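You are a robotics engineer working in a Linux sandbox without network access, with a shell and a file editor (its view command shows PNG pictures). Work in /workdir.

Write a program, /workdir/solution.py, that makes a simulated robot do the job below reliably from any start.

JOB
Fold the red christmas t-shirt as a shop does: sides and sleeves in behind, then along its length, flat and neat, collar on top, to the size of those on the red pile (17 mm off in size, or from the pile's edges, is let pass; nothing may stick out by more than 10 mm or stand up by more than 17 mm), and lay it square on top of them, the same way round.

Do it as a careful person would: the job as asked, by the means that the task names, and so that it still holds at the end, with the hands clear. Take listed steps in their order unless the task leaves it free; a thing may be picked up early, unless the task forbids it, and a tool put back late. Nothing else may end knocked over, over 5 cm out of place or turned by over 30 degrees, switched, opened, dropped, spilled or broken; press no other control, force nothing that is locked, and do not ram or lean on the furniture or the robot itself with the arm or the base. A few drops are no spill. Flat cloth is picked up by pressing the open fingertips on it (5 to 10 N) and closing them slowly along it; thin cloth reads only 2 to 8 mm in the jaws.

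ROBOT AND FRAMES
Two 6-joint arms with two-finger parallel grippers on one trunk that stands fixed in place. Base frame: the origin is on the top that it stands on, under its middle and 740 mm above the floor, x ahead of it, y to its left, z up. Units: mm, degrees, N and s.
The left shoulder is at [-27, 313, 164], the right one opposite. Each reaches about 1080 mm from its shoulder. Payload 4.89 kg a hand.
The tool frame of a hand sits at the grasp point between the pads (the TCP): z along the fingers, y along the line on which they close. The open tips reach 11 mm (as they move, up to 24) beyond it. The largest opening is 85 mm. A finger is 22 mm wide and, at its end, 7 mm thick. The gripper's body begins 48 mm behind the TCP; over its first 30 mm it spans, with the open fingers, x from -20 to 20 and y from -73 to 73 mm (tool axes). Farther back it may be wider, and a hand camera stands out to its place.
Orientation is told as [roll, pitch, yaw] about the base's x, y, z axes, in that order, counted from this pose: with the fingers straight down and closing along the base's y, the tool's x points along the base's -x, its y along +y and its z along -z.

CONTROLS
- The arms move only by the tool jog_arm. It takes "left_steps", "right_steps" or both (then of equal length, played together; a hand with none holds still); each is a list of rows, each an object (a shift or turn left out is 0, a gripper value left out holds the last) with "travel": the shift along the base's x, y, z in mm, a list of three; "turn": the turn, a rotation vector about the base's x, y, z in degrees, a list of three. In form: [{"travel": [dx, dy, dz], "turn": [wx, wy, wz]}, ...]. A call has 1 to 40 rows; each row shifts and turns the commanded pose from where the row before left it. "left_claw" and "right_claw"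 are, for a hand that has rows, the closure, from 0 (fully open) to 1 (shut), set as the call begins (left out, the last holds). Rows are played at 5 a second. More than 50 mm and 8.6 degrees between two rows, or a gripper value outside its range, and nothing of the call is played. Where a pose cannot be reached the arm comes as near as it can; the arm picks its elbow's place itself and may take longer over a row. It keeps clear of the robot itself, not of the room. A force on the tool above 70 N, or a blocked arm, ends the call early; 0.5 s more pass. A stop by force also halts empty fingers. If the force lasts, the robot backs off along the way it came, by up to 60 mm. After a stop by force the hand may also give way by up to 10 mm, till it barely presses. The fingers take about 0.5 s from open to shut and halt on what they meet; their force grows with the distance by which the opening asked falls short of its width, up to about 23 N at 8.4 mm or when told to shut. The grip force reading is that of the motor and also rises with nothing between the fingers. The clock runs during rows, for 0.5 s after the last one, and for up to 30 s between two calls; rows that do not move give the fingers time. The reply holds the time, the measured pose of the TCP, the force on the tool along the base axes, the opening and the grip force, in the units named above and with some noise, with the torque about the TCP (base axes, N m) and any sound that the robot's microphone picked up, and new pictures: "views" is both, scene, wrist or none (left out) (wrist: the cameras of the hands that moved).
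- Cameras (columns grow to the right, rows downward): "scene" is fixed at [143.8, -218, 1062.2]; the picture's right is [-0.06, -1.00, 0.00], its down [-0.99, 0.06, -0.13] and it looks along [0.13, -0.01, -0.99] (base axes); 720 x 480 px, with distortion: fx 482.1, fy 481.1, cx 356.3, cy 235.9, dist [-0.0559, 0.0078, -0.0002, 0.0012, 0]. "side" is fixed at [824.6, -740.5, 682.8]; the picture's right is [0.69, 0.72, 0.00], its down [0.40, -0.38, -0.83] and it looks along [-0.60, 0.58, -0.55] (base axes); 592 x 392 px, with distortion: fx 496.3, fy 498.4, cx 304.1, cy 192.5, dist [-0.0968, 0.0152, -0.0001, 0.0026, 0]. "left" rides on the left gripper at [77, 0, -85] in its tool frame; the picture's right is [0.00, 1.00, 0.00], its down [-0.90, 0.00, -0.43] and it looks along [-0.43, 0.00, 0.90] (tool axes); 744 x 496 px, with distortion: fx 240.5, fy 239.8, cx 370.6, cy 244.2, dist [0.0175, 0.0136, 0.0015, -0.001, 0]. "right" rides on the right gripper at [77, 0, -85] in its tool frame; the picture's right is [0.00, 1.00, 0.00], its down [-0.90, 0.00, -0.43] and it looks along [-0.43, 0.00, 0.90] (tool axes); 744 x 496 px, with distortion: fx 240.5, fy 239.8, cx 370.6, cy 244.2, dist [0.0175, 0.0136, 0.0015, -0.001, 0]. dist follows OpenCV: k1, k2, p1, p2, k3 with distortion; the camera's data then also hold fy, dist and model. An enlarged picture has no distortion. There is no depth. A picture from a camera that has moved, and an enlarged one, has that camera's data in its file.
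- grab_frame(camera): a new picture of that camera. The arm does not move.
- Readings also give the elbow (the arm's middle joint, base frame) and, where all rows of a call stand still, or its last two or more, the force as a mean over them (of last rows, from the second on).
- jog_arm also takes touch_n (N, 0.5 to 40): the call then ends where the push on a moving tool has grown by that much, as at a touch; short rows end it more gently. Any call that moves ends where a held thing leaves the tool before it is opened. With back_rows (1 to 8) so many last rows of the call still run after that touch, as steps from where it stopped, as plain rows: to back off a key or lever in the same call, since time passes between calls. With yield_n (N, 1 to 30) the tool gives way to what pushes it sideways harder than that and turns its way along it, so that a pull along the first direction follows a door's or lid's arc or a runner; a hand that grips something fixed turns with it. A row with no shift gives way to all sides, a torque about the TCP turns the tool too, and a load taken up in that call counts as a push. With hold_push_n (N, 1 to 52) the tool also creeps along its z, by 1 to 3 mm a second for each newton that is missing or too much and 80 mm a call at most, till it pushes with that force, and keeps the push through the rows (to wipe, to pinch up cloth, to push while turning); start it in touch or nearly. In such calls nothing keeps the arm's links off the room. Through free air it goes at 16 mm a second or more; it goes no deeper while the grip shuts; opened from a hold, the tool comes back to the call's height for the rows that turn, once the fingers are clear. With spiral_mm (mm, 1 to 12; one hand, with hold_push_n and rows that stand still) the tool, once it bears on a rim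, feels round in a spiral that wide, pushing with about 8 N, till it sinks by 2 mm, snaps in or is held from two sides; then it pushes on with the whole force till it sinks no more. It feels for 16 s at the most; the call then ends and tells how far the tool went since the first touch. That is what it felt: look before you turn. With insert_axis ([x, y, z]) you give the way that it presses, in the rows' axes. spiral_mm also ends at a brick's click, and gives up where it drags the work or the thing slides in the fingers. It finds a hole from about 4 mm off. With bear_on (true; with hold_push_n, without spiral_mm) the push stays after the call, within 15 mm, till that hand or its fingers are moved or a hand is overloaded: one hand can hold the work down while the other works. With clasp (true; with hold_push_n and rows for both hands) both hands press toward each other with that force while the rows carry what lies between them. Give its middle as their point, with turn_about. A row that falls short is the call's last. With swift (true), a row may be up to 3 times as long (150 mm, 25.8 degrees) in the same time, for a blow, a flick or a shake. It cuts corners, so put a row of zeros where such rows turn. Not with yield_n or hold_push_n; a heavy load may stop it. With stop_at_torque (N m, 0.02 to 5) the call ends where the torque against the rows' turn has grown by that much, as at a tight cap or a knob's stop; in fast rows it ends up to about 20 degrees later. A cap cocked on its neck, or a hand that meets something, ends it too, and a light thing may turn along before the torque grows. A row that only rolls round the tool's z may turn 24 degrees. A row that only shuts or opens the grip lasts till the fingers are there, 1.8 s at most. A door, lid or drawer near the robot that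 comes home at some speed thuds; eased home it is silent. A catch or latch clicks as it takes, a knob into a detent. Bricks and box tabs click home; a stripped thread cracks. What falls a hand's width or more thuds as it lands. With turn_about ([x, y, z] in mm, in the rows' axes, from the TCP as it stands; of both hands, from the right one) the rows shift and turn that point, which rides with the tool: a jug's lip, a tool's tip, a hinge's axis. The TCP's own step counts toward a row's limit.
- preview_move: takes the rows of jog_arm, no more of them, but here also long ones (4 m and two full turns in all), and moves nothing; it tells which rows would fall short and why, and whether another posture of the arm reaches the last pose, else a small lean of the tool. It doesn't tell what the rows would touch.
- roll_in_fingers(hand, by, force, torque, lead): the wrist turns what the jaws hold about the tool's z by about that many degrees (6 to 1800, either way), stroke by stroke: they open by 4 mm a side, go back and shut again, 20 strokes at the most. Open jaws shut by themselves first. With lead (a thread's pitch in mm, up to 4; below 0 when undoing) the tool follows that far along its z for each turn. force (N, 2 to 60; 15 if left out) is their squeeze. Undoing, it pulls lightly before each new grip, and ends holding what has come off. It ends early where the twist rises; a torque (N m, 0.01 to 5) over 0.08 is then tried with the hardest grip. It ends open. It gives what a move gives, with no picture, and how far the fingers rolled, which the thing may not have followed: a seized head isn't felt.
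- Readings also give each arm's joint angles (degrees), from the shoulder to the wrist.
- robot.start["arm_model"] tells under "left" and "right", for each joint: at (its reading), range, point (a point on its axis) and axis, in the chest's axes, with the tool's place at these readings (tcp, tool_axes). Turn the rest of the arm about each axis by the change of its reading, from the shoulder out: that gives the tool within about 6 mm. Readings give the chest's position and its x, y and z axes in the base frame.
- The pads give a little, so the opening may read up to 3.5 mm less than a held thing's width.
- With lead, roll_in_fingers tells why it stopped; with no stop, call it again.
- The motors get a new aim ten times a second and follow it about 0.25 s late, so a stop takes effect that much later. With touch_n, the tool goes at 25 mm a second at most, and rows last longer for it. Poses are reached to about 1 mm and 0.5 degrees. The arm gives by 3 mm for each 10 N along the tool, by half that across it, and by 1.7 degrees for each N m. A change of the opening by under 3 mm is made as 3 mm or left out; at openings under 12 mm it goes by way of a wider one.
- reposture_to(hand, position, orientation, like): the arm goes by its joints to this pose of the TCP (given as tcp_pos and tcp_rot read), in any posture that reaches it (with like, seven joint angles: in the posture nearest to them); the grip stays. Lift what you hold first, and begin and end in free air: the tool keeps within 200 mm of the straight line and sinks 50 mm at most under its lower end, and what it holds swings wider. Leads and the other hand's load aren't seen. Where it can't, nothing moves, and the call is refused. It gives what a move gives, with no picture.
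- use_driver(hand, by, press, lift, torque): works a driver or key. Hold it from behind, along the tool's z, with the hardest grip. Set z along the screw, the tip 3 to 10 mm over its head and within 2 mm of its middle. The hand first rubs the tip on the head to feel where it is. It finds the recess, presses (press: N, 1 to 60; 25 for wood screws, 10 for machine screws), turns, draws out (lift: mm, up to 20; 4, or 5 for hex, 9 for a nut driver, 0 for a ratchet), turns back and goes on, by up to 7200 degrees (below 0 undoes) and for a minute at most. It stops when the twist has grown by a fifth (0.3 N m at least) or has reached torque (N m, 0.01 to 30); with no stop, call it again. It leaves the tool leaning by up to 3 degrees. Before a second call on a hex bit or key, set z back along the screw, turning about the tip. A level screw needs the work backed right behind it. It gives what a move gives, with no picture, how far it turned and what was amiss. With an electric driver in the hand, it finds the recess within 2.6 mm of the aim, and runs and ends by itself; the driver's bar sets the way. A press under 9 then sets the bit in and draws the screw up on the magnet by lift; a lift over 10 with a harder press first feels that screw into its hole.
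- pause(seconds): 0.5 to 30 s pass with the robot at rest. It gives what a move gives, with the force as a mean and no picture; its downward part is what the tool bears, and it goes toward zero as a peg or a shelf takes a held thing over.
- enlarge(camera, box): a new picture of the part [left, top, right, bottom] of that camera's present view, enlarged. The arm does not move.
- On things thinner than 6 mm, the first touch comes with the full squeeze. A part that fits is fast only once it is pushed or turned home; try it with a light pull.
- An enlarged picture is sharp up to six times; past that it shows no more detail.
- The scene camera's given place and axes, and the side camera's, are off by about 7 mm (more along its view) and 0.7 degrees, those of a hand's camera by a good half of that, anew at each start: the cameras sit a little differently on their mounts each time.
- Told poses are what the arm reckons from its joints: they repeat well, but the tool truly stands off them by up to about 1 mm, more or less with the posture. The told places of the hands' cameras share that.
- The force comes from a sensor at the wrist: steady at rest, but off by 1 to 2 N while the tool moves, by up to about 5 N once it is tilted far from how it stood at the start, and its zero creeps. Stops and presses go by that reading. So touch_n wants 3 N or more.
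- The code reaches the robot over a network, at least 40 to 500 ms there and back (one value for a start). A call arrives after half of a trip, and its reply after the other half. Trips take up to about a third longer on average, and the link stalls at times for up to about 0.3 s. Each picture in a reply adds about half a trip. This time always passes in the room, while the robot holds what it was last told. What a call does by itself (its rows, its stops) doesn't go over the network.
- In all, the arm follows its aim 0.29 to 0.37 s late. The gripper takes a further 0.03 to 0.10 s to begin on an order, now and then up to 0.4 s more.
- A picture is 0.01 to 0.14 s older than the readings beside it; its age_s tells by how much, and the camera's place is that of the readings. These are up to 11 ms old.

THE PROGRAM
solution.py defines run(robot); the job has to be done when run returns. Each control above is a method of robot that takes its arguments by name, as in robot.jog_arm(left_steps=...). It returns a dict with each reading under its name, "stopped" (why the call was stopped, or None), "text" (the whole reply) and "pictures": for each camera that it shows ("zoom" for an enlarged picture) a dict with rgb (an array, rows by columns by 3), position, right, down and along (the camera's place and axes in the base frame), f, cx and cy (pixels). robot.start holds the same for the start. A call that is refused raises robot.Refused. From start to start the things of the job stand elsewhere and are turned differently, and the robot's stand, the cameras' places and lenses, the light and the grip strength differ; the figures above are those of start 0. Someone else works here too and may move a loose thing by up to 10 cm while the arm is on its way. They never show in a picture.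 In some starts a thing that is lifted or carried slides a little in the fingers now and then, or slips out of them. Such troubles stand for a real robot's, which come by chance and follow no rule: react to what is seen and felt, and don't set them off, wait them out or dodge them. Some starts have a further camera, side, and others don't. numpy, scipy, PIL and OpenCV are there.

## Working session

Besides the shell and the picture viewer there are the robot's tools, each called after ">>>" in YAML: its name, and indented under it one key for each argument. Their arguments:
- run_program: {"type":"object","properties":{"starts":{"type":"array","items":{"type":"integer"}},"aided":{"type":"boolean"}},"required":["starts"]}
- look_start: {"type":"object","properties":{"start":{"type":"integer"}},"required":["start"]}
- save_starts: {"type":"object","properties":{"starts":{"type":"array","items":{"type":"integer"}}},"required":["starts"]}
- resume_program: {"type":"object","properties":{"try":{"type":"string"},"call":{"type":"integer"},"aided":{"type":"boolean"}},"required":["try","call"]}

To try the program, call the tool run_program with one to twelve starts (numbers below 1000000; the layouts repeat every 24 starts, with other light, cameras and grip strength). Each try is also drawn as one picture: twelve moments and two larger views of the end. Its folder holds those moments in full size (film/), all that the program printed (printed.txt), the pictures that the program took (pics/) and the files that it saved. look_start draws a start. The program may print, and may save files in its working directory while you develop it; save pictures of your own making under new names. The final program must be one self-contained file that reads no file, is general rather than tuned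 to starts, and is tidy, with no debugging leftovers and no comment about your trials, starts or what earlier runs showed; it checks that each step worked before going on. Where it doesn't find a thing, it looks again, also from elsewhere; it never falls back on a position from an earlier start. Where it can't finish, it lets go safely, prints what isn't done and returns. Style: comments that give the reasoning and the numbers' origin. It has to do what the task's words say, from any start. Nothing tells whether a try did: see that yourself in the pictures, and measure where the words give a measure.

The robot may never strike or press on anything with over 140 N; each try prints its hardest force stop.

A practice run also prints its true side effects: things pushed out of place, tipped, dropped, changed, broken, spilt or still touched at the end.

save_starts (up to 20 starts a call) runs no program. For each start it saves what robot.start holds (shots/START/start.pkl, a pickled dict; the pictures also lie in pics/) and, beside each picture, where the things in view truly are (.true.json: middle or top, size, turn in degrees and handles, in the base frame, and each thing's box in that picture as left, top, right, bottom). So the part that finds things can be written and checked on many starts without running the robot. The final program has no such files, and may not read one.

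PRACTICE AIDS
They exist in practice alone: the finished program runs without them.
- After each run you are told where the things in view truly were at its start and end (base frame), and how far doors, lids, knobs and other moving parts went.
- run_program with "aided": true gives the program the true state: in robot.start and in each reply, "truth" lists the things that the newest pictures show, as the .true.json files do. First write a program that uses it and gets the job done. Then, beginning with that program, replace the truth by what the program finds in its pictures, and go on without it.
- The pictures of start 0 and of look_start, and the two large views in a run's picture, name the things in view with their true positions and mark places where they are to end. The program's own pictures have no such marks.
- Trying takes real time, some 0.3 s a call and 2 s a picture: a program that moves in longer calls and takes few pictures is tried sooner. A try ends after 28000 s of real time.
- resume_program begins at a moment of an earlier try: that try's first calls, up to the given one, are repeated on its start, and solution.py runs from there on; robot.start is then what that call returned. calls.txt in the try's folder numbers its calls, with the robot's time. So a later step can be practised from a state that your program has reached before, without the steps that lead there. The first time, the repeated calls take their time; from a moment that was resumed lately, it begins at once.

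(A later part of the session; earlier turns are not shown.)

View /workdir/v/m.png

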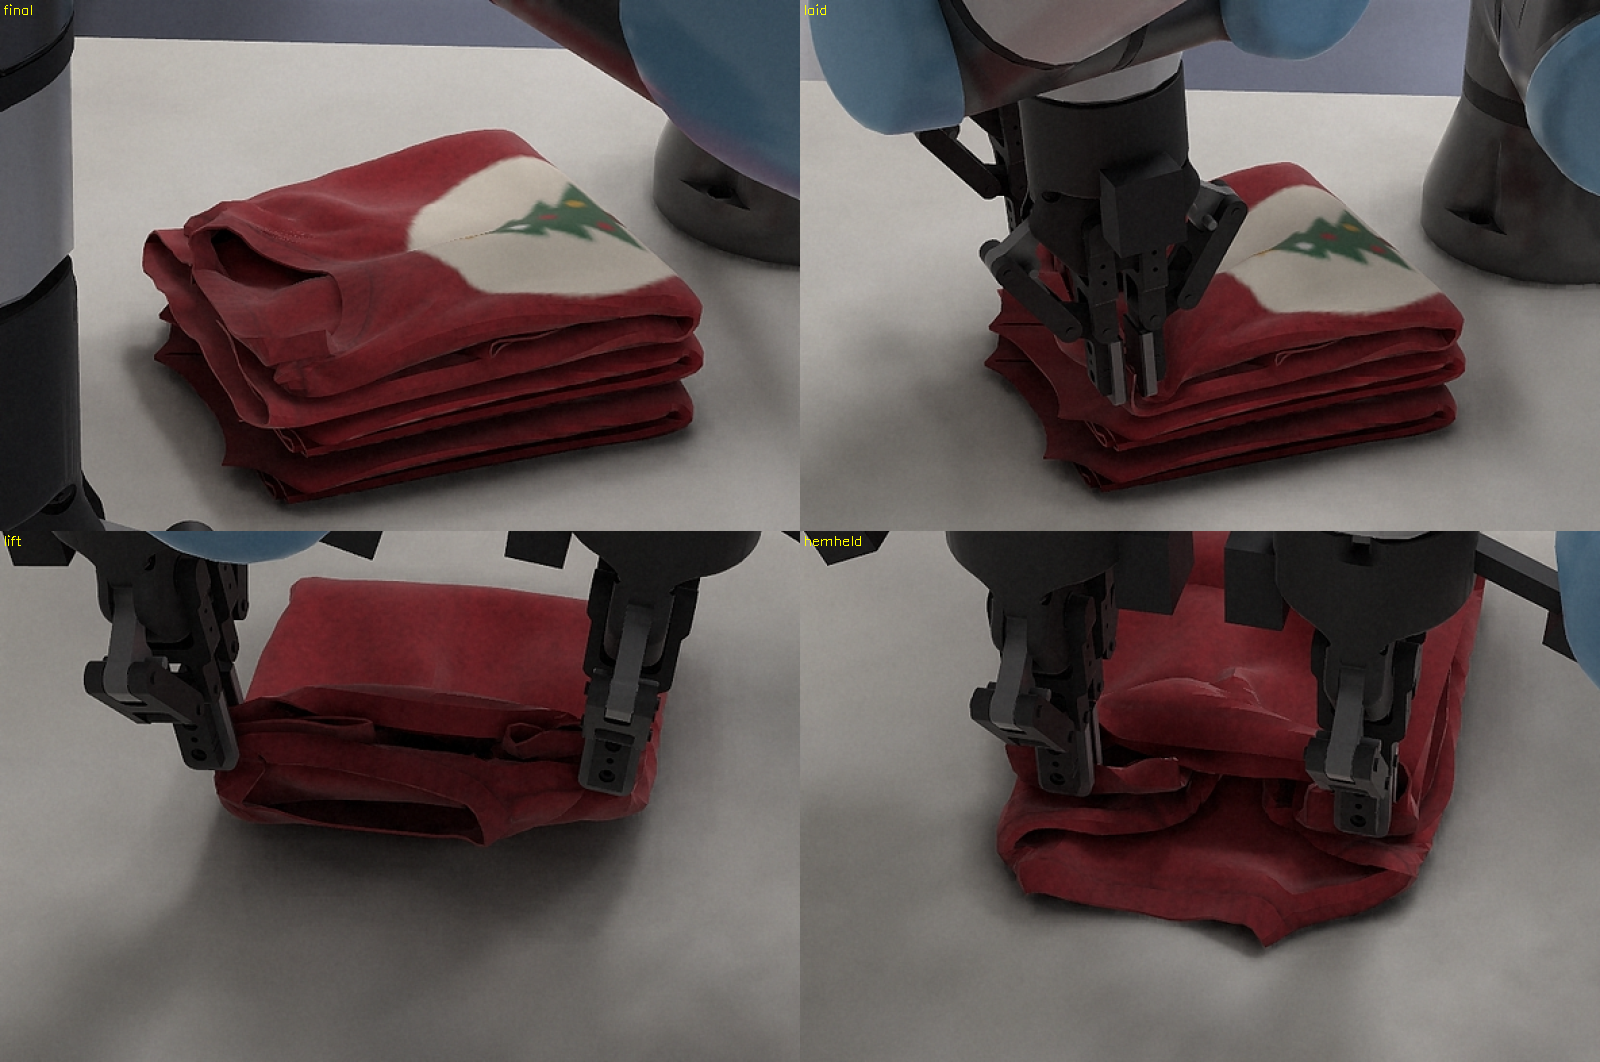

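```bash
cd /workdir && for k in 2 6 19 13 14 16 11 20; do echo == $k; grep -B2 -A2 "lay_on_pile/pinch" runs/014_start$k/log.txt | grep -v "^    T" | cut -c1-150 | head -2;  grep -A0 "lay_on_pile/follow" runs/014_start$k/log.txt | head -1 | cut -c1-150; done; cat t2.py | head -80
```

```text
== 2
   pinch/press 275.3 | [167,-293,4,-182,23,1] F[-2,1,7] 50.8/1 | [332,-315,6,-2,35,4] F[0,0,7] 50.4/0
   lay_on_pile/pinch 276.4 | [167,-293,7,-182,23,1] F[0,0,5] 2.9/22 | [332,-315,9,-2,35,4] F[1,1,2] 2.9/22
   lay_on_pile/follow 282.8 | [394,84,262,-93,-14,2] F[-1,0,-1] 2.9/22 | [388,250,262,87,19,4] F[0,0,0] 2.5/22
== 6
   pinch/press 368.1 | [161,-293,6,-184,24,-1] F[-2,2,7] 50.7/1 | [330,-307,6,-4,35,4] F[-2,1,5] 50.4/0
   lay_on_pile/pinch 369.9 | [161,-293,9,-184,24,-1] F[-2,1,5] 2.5/30 | [330,-307,9,-4,35,4] F[-2,2,0] 2.5/30
   lay_on_pile/follow 377.6 | [438,280,258,-89,-34,-28] F[2,0,-1] 2.5/30 | [434,449,258,91,19,-34] F[-1,0,0] 2.5/29
== 19
   pinch/press 274.2 | [170,-289,6,-183,21,1] F[-2,2,8] 50.8/1 | [336,-314,9,-3,33,4] F[0,-1,4] 50.3/0
   lay_on_pile/pinch 276.2 | [170,-289,9,-183,21,1] F[-1,1,6] 3.6/37 | [336,-314,12,-3,33,4] F[0,0,3] 2.0/37
   lay_on_pile/follow 283.2 | [429,128,262,-91,-19,-6] F[0,0,-3] 3.6/37 | [417,295,262,89,15,-4] F[0,-1,1] 1.5/37
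== 13
   pinch/press 314.1 | [308,319,12,-166,34,-8] F[-1,0,6] 50.4/1 | [138,283,21,13,49,-18] F[0,-1,4] 50.4/0
   lay_on_pile/pinch 316.1 | [308,319,14,-166,34,-8] F[-1,0,2] 1.9/34 | [138,283,24,13,49,-18] F[2,0,0] 2.9/28
   lay_on_pile/follow 324.1 | [41,-130,247,-71,2,5] F[0,0,0] 1.9/34 | [78,-299,247,109,37,45] F[2,1,1] 2.9/28
== 14
   pinch/press 343.3 | [446,275,3,-7,7,-1] F[-1,2,5] 50.4/1 | [282,292,3,-7,-6,1] F[0,1,4] 50.4/2
   lay_on_pile/pinch 345.4 | [446,275,6,-7,7,-1] F[0,0,5] 5.2/6 | [282,292,5,-7,-6,1] F[0,1,5] 4.3/27
   lay_on_pile/follow 354.0 | [115,-224,246,101,22,28] F[-1,-1,-1] 4.9/5 | [156,-384,246,110,45,44] F[-1,1,0] 3.6/27
== 16
   pinch/press 252.1 | [424,290,5,-2,14,-2] F[0,-1,5] 50.4/1 | [269,288,2,-2,-2,0] F[0,0,5] 50.4/1
   lay_on_pile/pinch 253.8 | [424,290,7,-2,14,-2] F[1,-1,3] 4.4/27 | [269,288,4,-2,-2,0] F[0,0,5] 5.7/28
   lay_on_pile/follow 260.6 | [166,-177,268,81,3,7] F[1,0,0] 4.4/27 | [135,-329,268,81,51,8] F[0,0,2] 5.2/27
== 11
   pinch/press 354.4 | [442,295,2,-6,9,-1] F[0,0,5] 50.8/1 | [273,298,1,-6,-4,0] F[0,-1,4] 50.4/1
   lay_on_pile/pinch 356.6 | [442,295,5,-6,9,-1] F[1,0,3] 2.0/21 | [273,298,3,-6,-4,0] F[0,0,4] 4.4/21
   lay_on_pile/follow 365.1 | [66,-139,263,91,2,10] F[1,0,0] 2.0/21 | [73,-308,263,97,45,43] F[-1,0,-1] 4.4/21
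== 20
   pinch/press 294.6 | [459,297,0,-10,8,-1] F[0,0,4] 50.4/1 | [295,298,1,-10,-7,1] F[0,-1,6] 50.8/1
   lay_on_pile/pinch 296.3 | [459,297,2,-10,8,-1] F[-1,0,5] 6.0/6 | [295,298,4,-10,-7,1] F[0,-1,5] 4.0/28
   lay_on_pile/follow 303.9 | [134,-185,257,102,14,7] F[0,1,0] 3.2/29 | [162,-346,257,110,44,14] F[1,2,1] 4.0/29
"""dry run: kinematic robot, painted scene, scripted cloth"""
import sys,os,json,numpy as np
from fake import Fake
k=int(sys.argv[1]); os.makedirs(f'/tmp/f_start{k}',exist_ok=True); src=open('solution.py').read(); os.chdir(f'/tmp/f_start{k}'); open('log.txt','w'); os.system('rm -f s*.png')
exec(src); P['attempts']=1; exec(open('/workdir/dbg.py').read())
for a in sys.argv[2:]: P[a.split('=')[0]]=float(a.split('=')[1])
PILES={0:(128,219,116),1:(194,184,114),2:(264,175,86),4:(217,195,62),5:(209,-223,-64),6:(308,364,91),7:(218,152,65),8:(145,-207,-95),9:(134,-227,-90),11:(197,-207,-83),13:(176,-175,-72),14:(251,-272,-74),16:(267,-276,-99),18:(90,-170,-90),19:(297,217,88),20:(264,-224,-70),21:(282,212,102),23:(264,-119,-109)}
try: PILES.update({int(a):b for a,b in json.load(open('/workdir/piles.json')).items()})
except Exception: pass
FA=LAY in (0,1,2,3,4,6,7,12,19,21); END={4:408,13:553,9:606,10:606,15:602,17:605,18:606}.get(LAY,450 if FA else 657)
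px,py,pa=PILES[LAY]; PF=Frame((px,py),heading(pa+90.))
R=Fake(LAY); R.start['pictures'].pop('side',None); t=json.load(open(f'/workdir/shots/{LAY}/pics/000_scene.true.json'))['things']; t=[q for q in t if 'christmas' in q['name']]
c=np.array(t[0]['centre'][:2]) if t else np.array([230,-130*np.sign(py)]); CL=[c+heading(np.arange(0,360,30.)+LAY*40)*np.array([130,80,90,95,85,80,120,80,90,95,85,80])[:,None]]
def grab(camera):
    p=dict(R.start['pictures'][camera]); T=Rotation.from_euler('xyz',R.st[camera+'_tcp_rot'],degrees=True).as_matrix()*[-1,1,-1]
    p.update(position=np.array(R.st[camera+'_tcp_pos'])+T@[77,0,-85],right=T@[0,1,0],down=T@unit([-.9,0,-.43]),along=T@unit([-.43,0,.9]))
    im=np.full((496,744,3),200,np.uint8); v=View(p)
    def poly(q,z,col):
        q=resampled(np.array(q,float)); cv2.fillPoly(im,[np.int32(np.stack(v.pixels(q,z),-1)*8)],col,cv2.LINE_AA,3)
    poly([(END,-500),(END+400,-500),(END+400,500),(END,500)],0,(150,160,190) if FA else (240,240,240))
    for q in CL: poly(q,3,(160,40,50))
    poly(PF(*(FOLDED/2*[[-1,-1],[1,-1],[1,1],[-1,1]]).T),42,(160,40,50)); ring=heading(np.arange(0,360,10.))
    poly(PF(0,-55)+67*ring,42,(220,215,200)); poly(PF(0,-55)+25*ring,42,(40,130,70)); p['rgb']=im
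    return dict(R.st,pictures={camera:p})
R.grab_frame=grab
def hook(cls,name,before=None,after=None):
    f=getattr(cls,name)
    def g(s,*a,**k):
        if before: before(s,*a)
        r=f(s,*a,**k)
        if after: after(s,r,*a)
        return r
    setattr(cls,name,g)
def tail(s,choice,*a):
    if not s.holding and len(choice.hands)==1:
        sg=-np.sign(py); b=(sg*PF(*(FOLDED/2*[[-1,-1],[1,-1],[1,1],[-1,1]]).T)[:,1]).max(); x=min(380,END-(100 if FA else 188))
        CL[:]=[np.array([(x,sg*(b+165)),(x+40,sg*(b+230)),(x+40,sg*(b+380)),(x-40,sg*(b+380)),(x-40,sg*(b+230))])]
hook(Arms,'pinch',tail)
def laid(s,r,*a):
    f=Frame((min(END-35,s.table.wall-110,460),r[1]),(-1,0)); CL[:]=[f(*np.array([(160,0),(162,240),(215,290),(-215,290),(-162,240),(-160,0)],float).T)]
hook(Spreader,'lay_towards_robot',after=laid)
S={}
def flat(s,r,*a):
    CL[:]=[min(s.layouts,key=lambda f:length(f(0,210)-r))(*PATTERN.T)]; S['lo'],S['hi']=-999,999
hook(Spreader,'lay_by_hem',after=flat)
def paint(f): CL[:]=[f(np.clip(PATTERN[:,0],S['lo'],S['hi']),PATTERN[:,1])]
def folded(s,r,sight,side,line,pulls): S['hi' if side>0 else 'lo']=side*line; paint(r)
hook(Folder,'fold_side',after=folded); hook(Folder,'slide_in',after=lambda s,r,*a:paint(r))
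def packet(s,r,*a): CL[:]=[r(np.clip(PATTERN[:,0],-93,93),np.maximum(PATTERN[:,1]-208,0))]
hook(Folder,'fold_length',after=packet)
run(R); L=[l.strip() for l in open('log.txt') if not l.startswith(' ')]
print(k,'t',R.st['time_s'],L[-1],[l[7:-2].replace(', ','').replace(' (','(') for l in L if l.startswith('choice')],*[l for l in L if l.startswith(('TROUBLE','layouts'))])
if any(l.startswith('EXC') for l in L): print(open('log.txt').read()[-900:])
```

```bash
cd /workdir && grep -E "^    T|^side|^half|^ready" runs/018_start20/log.txt | cut -c1-150 | head -22; cat dbg.py; cat fake.py | head -70
```

```text
    T [[486, -122, 17], [180, -76, 15], [175, 252, 1], [576, 194, 1]] [407, 314, 2] 0.92 32.0
ready? 0.89 [329.4, -107.6] 80.2 False
side -1 90.0 [146.3, 178] [0, 0] [308.7, -104] 80.2
    T [[486, -122, 17], [182, -76, 15], [176, 252, 1], [576, 194, 1]] [407, 314, 2] 0.92 32.0
    T [[486, -122, 17], [182, -76, 15], [176, 253, 1], [576, 194, 1]] [407, 314, 2] 0.92 32.0
    T [[476, -128, 17], [186, -73, 17], [180, 261, 1], [576, 191, 1]] [400, 312, 3] 0.92 31.0
    T [[475, -127, 17], [253, -86, 25], [310, 265, 12], [576, 191, 1]] [400, 313, 2] 0.75 31.0
    T [[475, -127, 17], [254, -87, 23], [302, 264, 10], [576, 191, 1]] [399, 313, 2] 0.75 31.0
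    T [[474, -128, 17], [275, -93, 16], [308, 264, 11], [576, 191, 1]] [399, 313, 2] 0.75 31.0
    T [[474, -128, 17], [275, -93, 16], [308, 264, 11], [576, 191, 1]] [399, 313, 2] 0.75 31.0
half [-12.9, 3.7] 2.2 [103, 104, 103, 102, 101, 100, 97, 95, 92, 91, 90, 91, 85]
side 1 79.6 [149.4, 153.5] [-12.3, -50] [341.8, -112.2] 82.4
    T [[472, -127, 17], [275, -93, 16], [308, 264, 11], [576, 191, 1]] [399, 313, 2] 0.75 26.0
    T [[469, -128, 16], [291, -98, 16], [312, 260, 11], [578, 194, 3]] [406, 308, 2] 0.73 26.0
    T [[375, -116, 23], [294, -98, 16], [317, 259, 11], [478, 220, 13]] [407, 311, 2] 0.52 29.0
    T [[363, -113, 30], [294, -98, 16], [319, 260, 11], [485, 214, 7]] [413, 309, 2] 0.53 34.0
    T [[334, -105, 11], [293, -98, 16], [313, 260, 10], [454, 219, 18]] [408, 310, 2] 0.51 34.0
    T [[334, -105, 11], [293, -98, 16], [313, 260, 10], [454, 219, 18]] [408, 310, 2] 0.51 34.0
    T [[335, -105, 12], [291, -98, 17], [313, 260, 10], [454, 219, 18]] [408, 310, 2] 0.51 34.0
    T [[340, -119, 17], [277, -101, 18], [309, 245, 10], [450, 207, 18]] [402, 298, 2] 0.5 34.0
    T [[393, 260, 42], [331, 258, 32], [310, 249, 7], [452, 216, 11]] [403, 303, 2] 0.26 51.0
    T [[393, 263, 39], [330, 264, 39], [310, 245, 7], [450, 213, 10]] [402, 303, 3] 0.26 55.0
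def explain(poses,gaps,walls):
    out=[]
    names=['L'+n for n in BALL_LINK]+['R'+n for n in BALL_LINK]+['baseL']*3+['baseR']*3+['post']*6+['pole']*18
    for k,p in enumerate(poses):
        sh=[arm_shape(h,p[h],gaps[h]) for h in (0,1)]; b=np.r_[sh[0][0],sh[1][0]]; o=np.r_[b,STAND_BALLS]
        d=length(b[:,None]-o)-LEAST; i,j=np.unravel_index(d.argmin(),d.shape); w=[(d.min(),names[i]+'-'+names[j])]
        for h in (0,1): w.append((sh[h][1].min(),'LR'[h]+['far','near','roll','swing'][sh[h][1].argmin()]))
        for n,off in walls: e=off-b@n-np.tile(BALL_RADIUS,2); w.append((e.min(),names[e.argmin()]+'-wall'))
        m=min(w); out.append(f"   {k} {np.round(p).astype(int).tolist()} {m[0]:.0f} {m[1]}")
    return '\n'.join(out)
_mr=make_room; HIST=[]
def make_room(way,gaps,walls,*a):
    r=_mr(way,gaps,walls,*a); HIST.append((r,list(gaps),walls)); return r
_ch=Arms.choose
def ch(s,*a,**k):
    HIST.clear(); c=None
    try:
        c=_ch(s,*a,**k); return c
    finally:
        if (c is None or c.cost>P.get('show',999)) and HIST:
            r,g,w=min(HIST,key=lambda h:h[0][1]); print(traceback.extract_stack()[-2].name,[(round(h[0][1]),round(h[0][2])) for h in HIST]); print(explain(r[0],g,w))
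Arms.choose=ch
_mv=Arms.move
def mv(s,*a,**k):
    try: _mv(s,*a,**k)
    except Trouble: r,g,w=HIST[-1]; print(explain(r[0],g,w)); raise
Arms.move=mv
"""kinematic stand-in for the robot, to catch coding errors before a run"""
import numpy as np, pickle, copy
from scipy.spatial.transform import Rotation as Rot
class Fake:
    class Refused(Exception): pass
    def __init__(s,k):
        s.start=pickle.load(open(f'/workdir/shots/{k}/start.pkl','rb')); s.st={a:copy.deepcopy(b) for a,b in s.start.items() if a!='pictures'}; s.st['text']=''; s.st['stopped']=None
    def jog_arm(s,**k):
        for h in ('left','right'):
            rows=k.get(h+'_steps')
            if rows is None: continue
            assert 1<=len(rows)<=40
            p=np.array(s.st[h+'_tcp_pos'],float); R=Rot.from_euler('xyz',s.st[h+'_tcp_rot'],degrees=True)
            for r in (rows[:max(1,len(rows)//3)] if 'touch_n' in k else rows):
                t=np.array(r.get('travel',[0,0,0])); w=np.array(r.get('turn',[0,0,0])); assert np.linalg.norm(t)<=50 and np.linalg.norm(w)<=8.6,(t,w)
                p=p+t; R=Rot.from_rotvec(w,degrees=True)*R
            s.st[h+'_tcp_pos']=p.tolist(); s.st[h+'_tcp_rot']=R.as_euler('xyz',degrees=True).tolist(); s.st[h+'_wrist_force']=[0,0,7 if p[2]<45 else 0]
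            if h+'_claw' in k: assert 0<=k[h+'_claw']<=1; s.st[h+'_finger_gap']=max(3,round(85*(1-k[h+'_claw']),1))
        s.st['time_s']=round(s.st['time_s']+len(rows)*.2+.7,1)
        return dict(s.st)
    def grab_frame(s,camera): return dict(s.st,pictures=s.start['pictures'])
    def preview_move(s,**k):
        assert all(1<=len(v)<=40 for v in k.values()); return dict(text='every row is in reach')
    def enlarge(s,**k): raise Exception('no')
```

```bash
cd /workdir; ls; wc -l src/*; cat src/par.py src/z_dev.py src/h_job.py src/dev.py; cat build.sh last.sh dry.sh
```

```text
arm.py
build.sh
coll.py
dbg.py
dry.sh
e1.py
e10.py
e2.py
e3.py
e4.py
e5.py
e6.py
e7.py
e8.py
e9.py
fake.py
fit.pkl
fit0.py
fit1.py
fit2.py
last.sh
lg.py
lib0.py
lib1.py
lib2.py
mont.py
pics
runs
sheet.py
shots
solution.py
src
start0
t1.py
t10.py
t11.py
t12.py
t13.py
t2.py
t3.py
t4.py
t5.py
t6.py
t7.py
t8.py
t9.py
util.py
v
   42 src/a_head.py
  193 src/b_arm.py
  220 src/c_move.py
  233 src/d_see.py
   46 src/dev.py
  205 src/e_table.py
  260 src/f_spread.py
  192 src/g_fold.py
   54 src/h_job.py
    7 src/par.py
   16 src/z_dev.py
 1468 total
P=dict(lays=9,attempts=3,tmax=300,tbite=7,tgap=32,tilt=100,lean=25,hemwipe=0,zoom=0,zoom2=0,stop='',loose=45,
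 cuffw=335.,flatu=200,hu=180,sgap=30.,sbite=11,spull=6,sspread=0,back0=8,back1=0,sup=75,slean=0,sz=9,sstep=25,swipe=35,srel=30,width=-2,second=-3,xc=310,slidegap=0,
 lgap=34.,lbite=12,lcol=62.,lover=22,llean=0,lz=20,lwipe=30,lrel=30,
 pgap=50,pin=16,pbite=14,drag=10,over=12,endz=14,pwipe=30,plean=0,prel=30)
VARS={}
P.update(VARS.get(START,{}))
RESUME=dict(src="013",stage="spread",place=(360,110),stop="",zoom2=1,cuffw=362.,hu=178,sspread=6,lwipe=50,pwipe=55,lover=5)
_run=run
def run(robot):
    t0=time.time(); c0=time.process_time()
    try:
        if robot.start['time_s']>0:
            global SIDE_GAP
            P.update(RESUME); SIDE_ROWS[1]=P['cuffw']; SIDE_GAP=P['sgap']; log(RESUME)
            arms=Arms(robot); arms.gaps=[float(np.clip(arms.reading(h,'finger_gap'),0,85)) for h in (0,1)]
            table=Table.__new__(Table); table.arms=arms; d=pickle.load(open(f"/workdir/runs/{P['src']}_start{START}/table.pkl",'rb'))
            table.__dict__.update(d); table.pile=Box(*d['pile']); table.fence(d['wall']); save_table(table)
            globals()['SIDE']=d.get('sidecam')
            job(table,Spreader(table) if P['stage']=='spread' else None,Folder(table),table.place(*P['place']),P['stage'])
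        else: _run(robot)
    except Done: pass
    except Exception as e: log('EXC',traceback.format_exc()[-900:]); print('EXC',str(e)[:150])
    log('real',time.time()-t0,time.process_time()-c0)
# ---------------------------------------------------------------------------
# The job
# ---------------------------------------------------------------------------

def set_down(table):
    """After trouble: lower whatever is still held beside the pile, let go and rise."""
    arms = table.arms
    arms.read_back()
    holding = [h for h in arms.holding if arms.reading(h, "finger_gap") >= 0.5]
    if holding and arms.poses[holding, 2].max() > CLEAR:
        shift = table.place(min(320, table.end - 130), table.border + 250) - arms.poses[holding, :2].mean(0)
        for tracks in ({h: [arms.here(h, (*shift, max(0, 450 - arms.poses[h, 2])), ALOFT),
                            arms.here(h, (*shift, CLEAR - arms.poses[h, 2]), ALOFT)] for h in holding},
                       {h: [arms.here(h, (0, 0, CLEAR - arms.poses[h, 2]), PASSING)] for h in holding}):
            with contextlib.suppress(Trouble):
                arms.move(tracks)
                break
    arms.holding = sorted(set(arms.holding) | {h for h in (0, 1) if arms.poses[h, 2] < CLEAR - 5})
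    with contextlib.suppress(Trouble):
        arms.release()


def job(table, spreader, folder, place, stage="spread"):
    frame = Frame(place - 215 * table.place(0, 1), table.place(0, 1))  # DEV
    if stage == "spread":
        sight = spreader.spread(place)
        if P["stop"] == "flat": raise Done  # DEV
        frame = folder.fold_sides(sight)
    if stage in ("spread", "strip"):
        frame = folder.fold_length(frame)
    else: frame = Frame(place - 115 * table.place(0, 1), table.place(0, 1))  # DEV
    if P["stop"] != "packet": table.measure_pile()
    folder.lay_on_pile(frame)
    view = table.look(table.pile.origin + (10, 0), 300)
    snap("final", view, table.top + 20, table.pile.origin, 160, [table.pile.corners()])  # DEV
    side_zoom(table.arms, "final", (*table.pile.origin, 50), 150)  # DEV


def run(robot):
    arms = Arms(robot)
    table = Table(arms)
    save_table(table)  # DEV
    spreader, folder = Spreader(table), Folder(table)
    place = table.place(260, 110)
    for _ in range(P["attempts"]):
        try:
            job(table, spreader, folder, place)
            return
        except Trouble as why:
            print("Trouble:", why)
            log("TROUBLE", why, traceback.extract_tb(why.__traceback__)[1:][-4:])  # DEV
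            set_down(table)
            place = table.place(280, table.border + 220)
            if arms.reply["time_s"] > P["tmax"]: return  # DEV
import os, time, traceback, pickle
START=int(os.getcwd().split('start')[-1]) if 'start' in os.getcwd() else 0
LAY=START%24; VAR=START//24
def log(*a):
    f1=lambda x:np.round(np.asarray(x,float),2 if np.abs(x).max()<2 else 0 if np.size(x)>3 and np.abs(x).max()>50 else 1).tolist() if isinstance(x,(np.ndarray,float,np.floating)) and np.size(x) else [f'{q.name}:{q.lineno}' for q in x] if isinstance(x,list) and x and hasattr(x[0],'lineno') else tuple(f1(y) for y in x) if isinstance(x,tuple) else x
    with open('log.txt','a') as f: print(*[str(f1(x)).replace('.0,',',').replace('.0]',']') for x in a],file=f)
def trace_reply(s):
    l=s.reply; I=lambda v:str([int(round(x)) for x in v]).replace(' ','')
    names=[f.name for f in traceback.extract_stack()[-7:-1] if f.name not in ('play','move','jog','run','job','shift')]
    log('  ','/'.join(names[-2:]),l['time_s'],*[f"| {I(s.poses[k])} F{I(l[h+'_wrist_force'])} {l[h+'_finger_gap']}/{l[h+'_grip_force']:.0f}" for k,h in enumerate(HANDS)])
    ex=[x for x in l['text'].split('\n') if not x.startswith(('left_','right_','chest','time_s','left joints','right joints','stops so','picture')) and 'as much as was asked' not in x]
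    if ex and ex!=['']: log('    !',str(ex)[:260])
    global TRUTH
    for t in l.get('truth') or []:
        if 'own_corners' in t and 'christmas' in t['name']: TRUTH=t; log('    T',t.get('own_corners'),t.get('neck'),t.get('lies_open'),t.get('top_z'))
TRUTH={}; COUNT=[0]
def snap(name,view,z,c,half,lines=(),dots=()):
    s=half/200; g=np.stack(np.meshgrid(c[0]+half-s*np.arange(400),c[1]+half-s*np.arange(400),indexing='ij'),-1)
    im=cv2.remap(view.picture['rgb'],*(np.float32(v) for v in view.pixels(g,z)),cv2.INTER_CUBIC)[:,:,::-1].copy()
    px=lambda p:np.round((np.array(c)+half-p)/s)[...,::-1].astype(np.int32)
    for l in lines: cv2.polylines(im,[px(l)],True,(255,255,0))
    for p,col in dots: cv2.circle(im,tuple(map(int,px(p))),0,col,-1)
    for k,p in enumerate(TRUTH.get('own_corners',[]) if name=='shirt' else []): cv2.circle(im,tuple(map(int,px(np.array(p[:2])))),4,(0,255,255) if k<2 else (255,255,0),-1)
    cv2.putText(im,f"top {TRUTH.get('top_z')}",(300,392),0,.5,(0,255,255),1)
    COUNT[0]+=1; cv2.imwrite(f's{COUNT[0]:02d}_{name}.png',im); log('snap',COUNT[0],name,'top',TRUTH.get('top_z'))
def snap_sight(s):
    o=s.outline; half=max(170,np.ptp(o,axis=0).max()/2+45)
    dots=[(p,(0,255,0) if e<9 else (255,0,0)) for p,e in zip(s.frame(*PATTERN.T),s.off)] if s.frame else []
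    snap(s.name,s.view,CLOTH_Z,(o.min(0)+o.max(0))/2,half,dots=dots+[(p,(0,255,255)) for p in o[~s.seen]])
def side_zoom(A,name,c,half):
    p=SIDE or A.robot.start['pictures'].get('side')
    if p is None: return
    X=np.array([*c,20])[:3]-p['position']; z=X@p['along']
    u=p['cx']+p['f']*(X@p['right'])/z; v=p['cy']+p['f']*(X@p['down'])/z; d=half*p['f']/z; H,W=392,592
    try:
        q=A.robot.enlarge(camera='side',box=[int(max(0,u-d)),int(max(0,v-d*.8)),int(min(W,u+d)),int(min(H,v+d*.8))])
        COUNT[0]+=1; cv2.imwrite(f's{COUNT[0]:02d}_z{name}.png',q['pictures']['zoom']['rgb'][:,:,::-1])
    except Exception as e: log('zoom',str(e)[:100])
SIDE=None
class Done(Exception): pass
def save_table(t):
    d={k:v for k,v in t.__dict__.items() if k!='arms'}; d['pile']=(t.pile.corners(),t.pile.axis)
    p=t.arms.robot.start['pictures'].get('side'); d['sidecam']=d.get('sidecam') or (p and {k:v for k,v in p.items() if k!='rgb'})
    pickle.dump(d,open('table.pkl','wb'))
def hand_zoom(A,name):
    side_zoom(A,name,(*A.poses[np.argmax(np.abs(A.poses[:,1])),:2],20),90)
cd /workdir/src; for f in a_head.py b_arm.py c_move.py d_see.py dev.py par.py e_table.py f_spread.py g_fold.py h_job.py z_dev.py; do cat $f; echo; echo; done > ../solution.py
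# sh last.sh [cols width] -> montage of the newest run's snaps + key log lines
d=$(ls -d runs/* | tail -1); echo $d
python3 mont.py v/m.png ${1:-3} ${2:-520} $d/s[0-9]*.png
grep -vE "^(    T|choice|snap|layouts|   shirt/look|\{)" $d/log.txt | cut -c1-190
grep "^snap" $d/log.txt | tr '\n' ';'
for k in "$@"; do echo $k; done | OMP_NUM_THREADS=1 xargs -P2 -I{} python3 t2.py {} 2>&1 | cut -c1-330
```

```bash
cd /workdir; cat src/g_fold.py
```

```text
# ---------------------------------------------------------------------------
# Folding
# ---------------------------------------------------------------------------

def edge(sight, frame, side, low, high):
    """How far from the frame's middle line the outline runs on one side (+1 or -1), between two w."""
    u, w = frame.local(sight.outline).T
    stations = np.arange(low, high + 1, 8.0)
    return np.array([np.max(side * u[np.abs(w - station) < 4], initial=0) for station in stations])


def ends(sight, frame, u):
    """The least and the greatest w of the outline, at one u."""
    local = frame.local(sight.outline)
    w = local[np.abs(local[:, 0] - u) < 6, 1]
    if len(w) < 2:
        raise Trouble("the shirt has an odd shape")
    return w.min(), w.max()


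def pulled(frame, side, rows, pulls):
    """The frame after its middle line was drawn to one side by `pulls` at two rows."""
    first, second = frame(side * pulls, rows)
    axis = unit(second - first)
    return Frame(first - rows[0] * axis, axis)


SIDE_ROWS, SIDE_GAP = np.array([10.0, P["cuffw"]]), P["sgap"]      # the hem's corner and the cuff


def side_way(frame, goal, side, u, line):
    """The hands' way for a side fold: from u in `frame`, over u = line in `goal`."""
    flap, yaw = u - SIDE_GAP / 2 - line, closing(frame.right)
    last_yaw = yaw + wrap(angle(goal.axis) - angle(frame.axis))
    rows = SIDE_ROWS + (0, P["sspread"])
    way = [both(frame(side * u, SIDE_ROWS), 0, yaw, give=PINCHING), both(frame(side * (u + 4), SIDE_ROWS), 14, yaw)]
    return way + [both(goal(side * (line + out * flap + back * np.array([P["back0"], P["back1"]])), rows),
                       z + up * np.minimum(0.8 * flap, P["sup"]), last_yaw, -side * lean * P["slean"] * goal.right)
                  for out, back, z, up, lean in ((1, 0, 14, 0, 0), (0.5, 0, 10, 0.7, 0), (-0.1, 0, 10, 1, 0.3),
                                                 (-0.7, 1, 12, 0.5, 0.8), (-1, 1, P["sz"], 0, 1))]


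class Folder:
    """Folds the shirt that lies face down, and lays it on the pile."""

    def __init__(self, table):
        self.table, self.arms = table, table.arms

    def fold_sides(self, sight):
        """Gives the strip's frame."""
        table = self.table
        width = table.pile.size[0] + P["width"]
        near = -int(np.sign(sight.frame.right[0]))
        sight = self.look_again(self.fold_side(sight, near, width / 2, (0, 0)), near)
        beyond = sight.frame(-near * np.array([HEM_CORNER[0] + 10, 235]), SIDE_ROWS)[:, 0] - min(table.end - 8, table.wall - 55)
        if beyond.max() > 12:
            sight = self.look_again(self.slide_in(sight, near, beyond), near)
        first = np.median(edge(sight, sight.frame, near, 30, 370))
        # Far enough from the arms' bases for the hands to reach the collar later.
        x = min(P["xc"], table.wall - 275)
        pulls = x - sight.frame(0, np.array([10.0, 295.0]))[:, 0]
        return self.fold_side(sight, -near, width - first + P["second"], pulls)

    def look_again(self, expected, near):
        """The shirt after the first fold."""
        sight = self.table.shirt(expected(-near * 40, 215), 340, "half")
        sight.fit((-np.inf, self.table.end), expected)
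        if sight.agreement((PATTERN[:, 0] * near < 60) & (PATTERN[:, 1] < 220)) < 0.3:
            raise Trouble("the first fold has shifted the shirt")
        log("half", sight.frame.local(expected.origin), float(wrap(angle(sight.frame.axis) - angle(expected.axis))), edge(sight, sight.frame, near, 10, 400)[::4])  # DEV
        return sight

    def slide_in(self, sight, near, beyond):
        """Draw the half-folded shirt towards the robot, till its far sleeve lies on the table."""
        arms, frame, rows = self.arms, sight.frame, np.array([60.0, 310.0])
        u = np.array([edge(sight, frame, near, w, w)[0] for w in rows])
        # The collar's end may gain on the hem till the shirt lies square.
        pulls = np.array([max(beyond[0], beyond[1] - np.ptp(rows) * max(frame.axis[0], 0), 22), max(beyond[1], 22)])
        gap = P["slidegap"]
        inset = 12 if gap else 20
        goal = pulled(frame, near, rows, pulls)
        yaw = closing(frame.right) if gap else closing(frame.axis)
        last_yaw = yaw + wrap(angle(goal.axis) - angle(frame.axis))
        log("slide", pulls, u)  # DEV
        choice = arms.choose([both(frame(near * (u - inset), rows), 0, yaw, give=PINCHING),
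                              both(goal(near * (u - inset - gap / 2), rows), 10, last_yaw, give=PINCHING)], gap)
        if gap:
            arms.pinch(choice, 1)
            arms.follow(choice.way[1:], step=20)
            arms.release(near * 25 * goal.right)
        else:
            arms.press(choice, 1)
            last = choice.way[-1, :, :6].copy()
            last[:, 2] = arms.poses[:, 2]
            arms.play([last], step=12)
            arms.shift({0: (0, 0, 50), 1: (0, 0, 50)})
        return goal

    def fold_side(self, sight, side, line, pulls):
        """Take the hem corner and the cuff of one side, draw them out by `pulls`
        and turn them over, so that the fold's outside comes to u = line.
        Gives the frame in which the shirt then lies."""
        arms, frame = self.arms, sight.frame
        u = np.array([np.median(edge(sight, frame, side, w - 8, w + 8)) for w in SIDE_ROWS + (4, 0)]) - P["sbite"]
        log("outline", u + P["sbite"])  # DEV
        u[1] = min(u[1], P["hu"])
        u -= np.maximum(frame(side * u, SIDE_ROWS)[:, 0] - (self.table.end - 20), 0)
        # The inner jaw gathers half the opening; a little more pull makes the cloth taut.
        goal = pulled(frame, side, SIDE_ROWS, np.maximum(pulls, SIDE_GAP / 2 + P["spull"]))
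        log("side", side, float(line), u, np.array(pulls, float), goal.origin, float(angle(goal.axis)))  # DEV
        choice = arms.choose(side_way(frame, goal, side, u, line), SIDE_GAP)
        arms.pinch(choice)
        arms.follow(choice.way[1:], step=P["sstep"])
        if P["zoom"]: hand_zoom(arms, "held")  # DEV
        arms.release(-side * P["swipe"] * goal.right, P["srel"])
        return goal

    def fold_length(self, frame):
        """Lay the hem on the shoulders. Gives the frame of the packet: at its
        fold, towards the collar."""
        table, arms, gap = self.table, self.arms, P["lgap"]
        sight = table.shirt(frame(0, 215), 300, "strip")
        snap_sight(sight)  # DEV
        side_zoom(arms, "strip", frame(0, 290), 150)  # DEV
        box = Box(sight.outline, frame.axis)
        frame = Frame(box(0, -box.size[1] / 2), box.axis)
        log("strip", box.size, edge(sight, frame, -1, 10, 400)[::4], edge(sight, frame, 1, 10, 400)[::4], ends(sight, frame, -78), ends(sight, frame, 78))  # DEV
        if P["stop"] == "strip": raise Done  # DEV
        if abs(box.size[0] - table.pile.size[0]) > P["loose"]:
            raise Trouble("the sides are not folded to the pile's width")
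        columns = np.array([-1, 1]) * P["lcol"]
        hem = np.array([ends(sight, frame, u)[0] for u in columns])
        shoulders = np.mean([ends(sight, frame, u)[1] for u in (-78, 78)])
        held = hem + P["lbite"] + gap / 2
        # Drawn towards the pile's side, the collar comes away from the arm's base.
        pull = np.clip(table.side * frame(0, shoulders)[1] - 280, gap / 2 + 8, 110)
        goal = Frame(frame(0, -pull), frame.axis)
        last = shoulders - (held - hem) + P["lover"]
        line, flap = (held + last) / 2, (last - held) / 2
        yaw = closing(frame.axis)
        low = table.top + 25 if pull > 40 else 25
        way = [both(frame(columns, hem + P["lbite"]), 0, yaw, give=PINCHING), both(frame(columns, hem + 16), low, yaw)]
        way += [both(goal(columns, line + out * flap), z, yaw, lean * P["llean"] * frame.axis)
                for out, z, lean in ((-1 + 0.002 * low, low, 0), (-0.4, 115, 0), (0.3, 115, 0.3), (0.8, 65, 0.8), (1, P["lz"], 1))]
        choice = arms.choose(way, gap)
        arms.pinch(choice, 2)
        arms.follow(choice.way[1:], step=30)
        if P["zoom2"]: side_zoom(arms, "hemheld", (*arms.poses[:, :2].mean(0), 20), 130)  # DEV
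        arms.release(P["lwipe"] * frame.axis, P["lrel"])
        return Frame(goal(0, line.mean()), frame.axis)

    def lay_on_pile(self, frame):
        """Take the packet by its corners at the collar, through all its layers,
        so that it hangs closed; then lay it face up on the pile, fold first."""
        table, arms, pile, gap = self.table, self.arms, self.table.pile, P["pgap"]
        sight = table.shirt(frame(0, 115), 250, "packet")
        snap_sight(sight)  # DEV
        side_zoom(arms, "packet", frame(0, 115), 150)  # DEV
        box = Box(sight.outline, frame.axis)
        frame = Frame(box(0, -box.size[1] / 2), box.axis)
        columns = np.array([-1, 1]) * (box.size[0] / 2 - P["pin"])
        spans = np.array([ends(sight, frame, u) for u in columns])
        log("packet", box.size, spans, edge(sight, frame, -1, 10, 200)[::4], edge(sight, frame, 1, 10, 200)[::4])  # DEV
        if P["stop"] == "packet": raise Done  # DEV
        if np.abs(box.size - pile.size).max() > P["loose"]:
            raise Trouble("the packet is not of the pile's size")
        rows = spans[:, 1] - P["pbite"]
        grasps = frame(columns, rows)
        hang = rows.mean() - gap / 2
        goal = Frame(pile(0, -box.size[1] / 2), pile.axis)
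        turn, yaw = wrap(angle(-pile.axis) - angle(frame.axis)), closing(frame.axis)
        direction, span = angle(grasps[1] - grasps[0]), length(grasps[1] - grasps[0])
        over, high = frame(0, 60), table.top + hang + 50
        way = [both(grasps, 0, yaw, give=PINCHING)]
        way += [both(frame(columns, rows - back), z, yaw, give=give)
                for back, z, give in ((20, 60, HOLDING), (90, 180, ALOFT), (rows.mean() - 60, high, ALOFT))]
        way += [both(spanning((over + goal(0, -20)) / 2, direction + turn / 2, span), high, yaw + turn / 2, give=ALOFT)]
        held = rows - gap / 2
        way += [both(goal(-columns, held - hang + w), table.top + z, yaw + turn, lean * P["plean"] * pile.axis, ALOFT if z > 80 else HOLDING)
                for w, z, lean in ((-P["drag"], hang + 45, 0), (-P["drag"], hang - 5, 0), (0.25 * hang, 0.8 * hang, 0.3),
                                   (0.7 * hang, 0.42 * hang, 0.7), (hang + P["over"], P["endz"], 1))]
        choice = arms.choose(way, gap)
        arms.pinch(choice, 4)
        if P["zoom2"]:  # DEV
            arms.follow(choice.way[1:2], step=35); side_zoom(arms, "lift", (*arms.poses[:, :2].mean(0), 40), 130)  # DEV
        arms.follow(choice.way[1:6], step=35, rest=2)
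        side_zoom(arms, "hang", (*goal(0, -20), 170), 200)  # DEV
        if P["zoom2"]:  # DEV
            for k in (7, 8): arms.follow(choice.way[k - 1:k + 1], step=25); side_zoom(arms, "lay", (*pile.origin, 90), 170)  # DEV
        arms.follow(choice.way[9 if P["zoom2"] else 6:], step=25)
        if P["zoom2"]: side_zoom(arms, "laid", (*pile.origin, 60), 170)  # DEV
        arms.release(P["pwipe"] * pile.axis, P["prel"])
```

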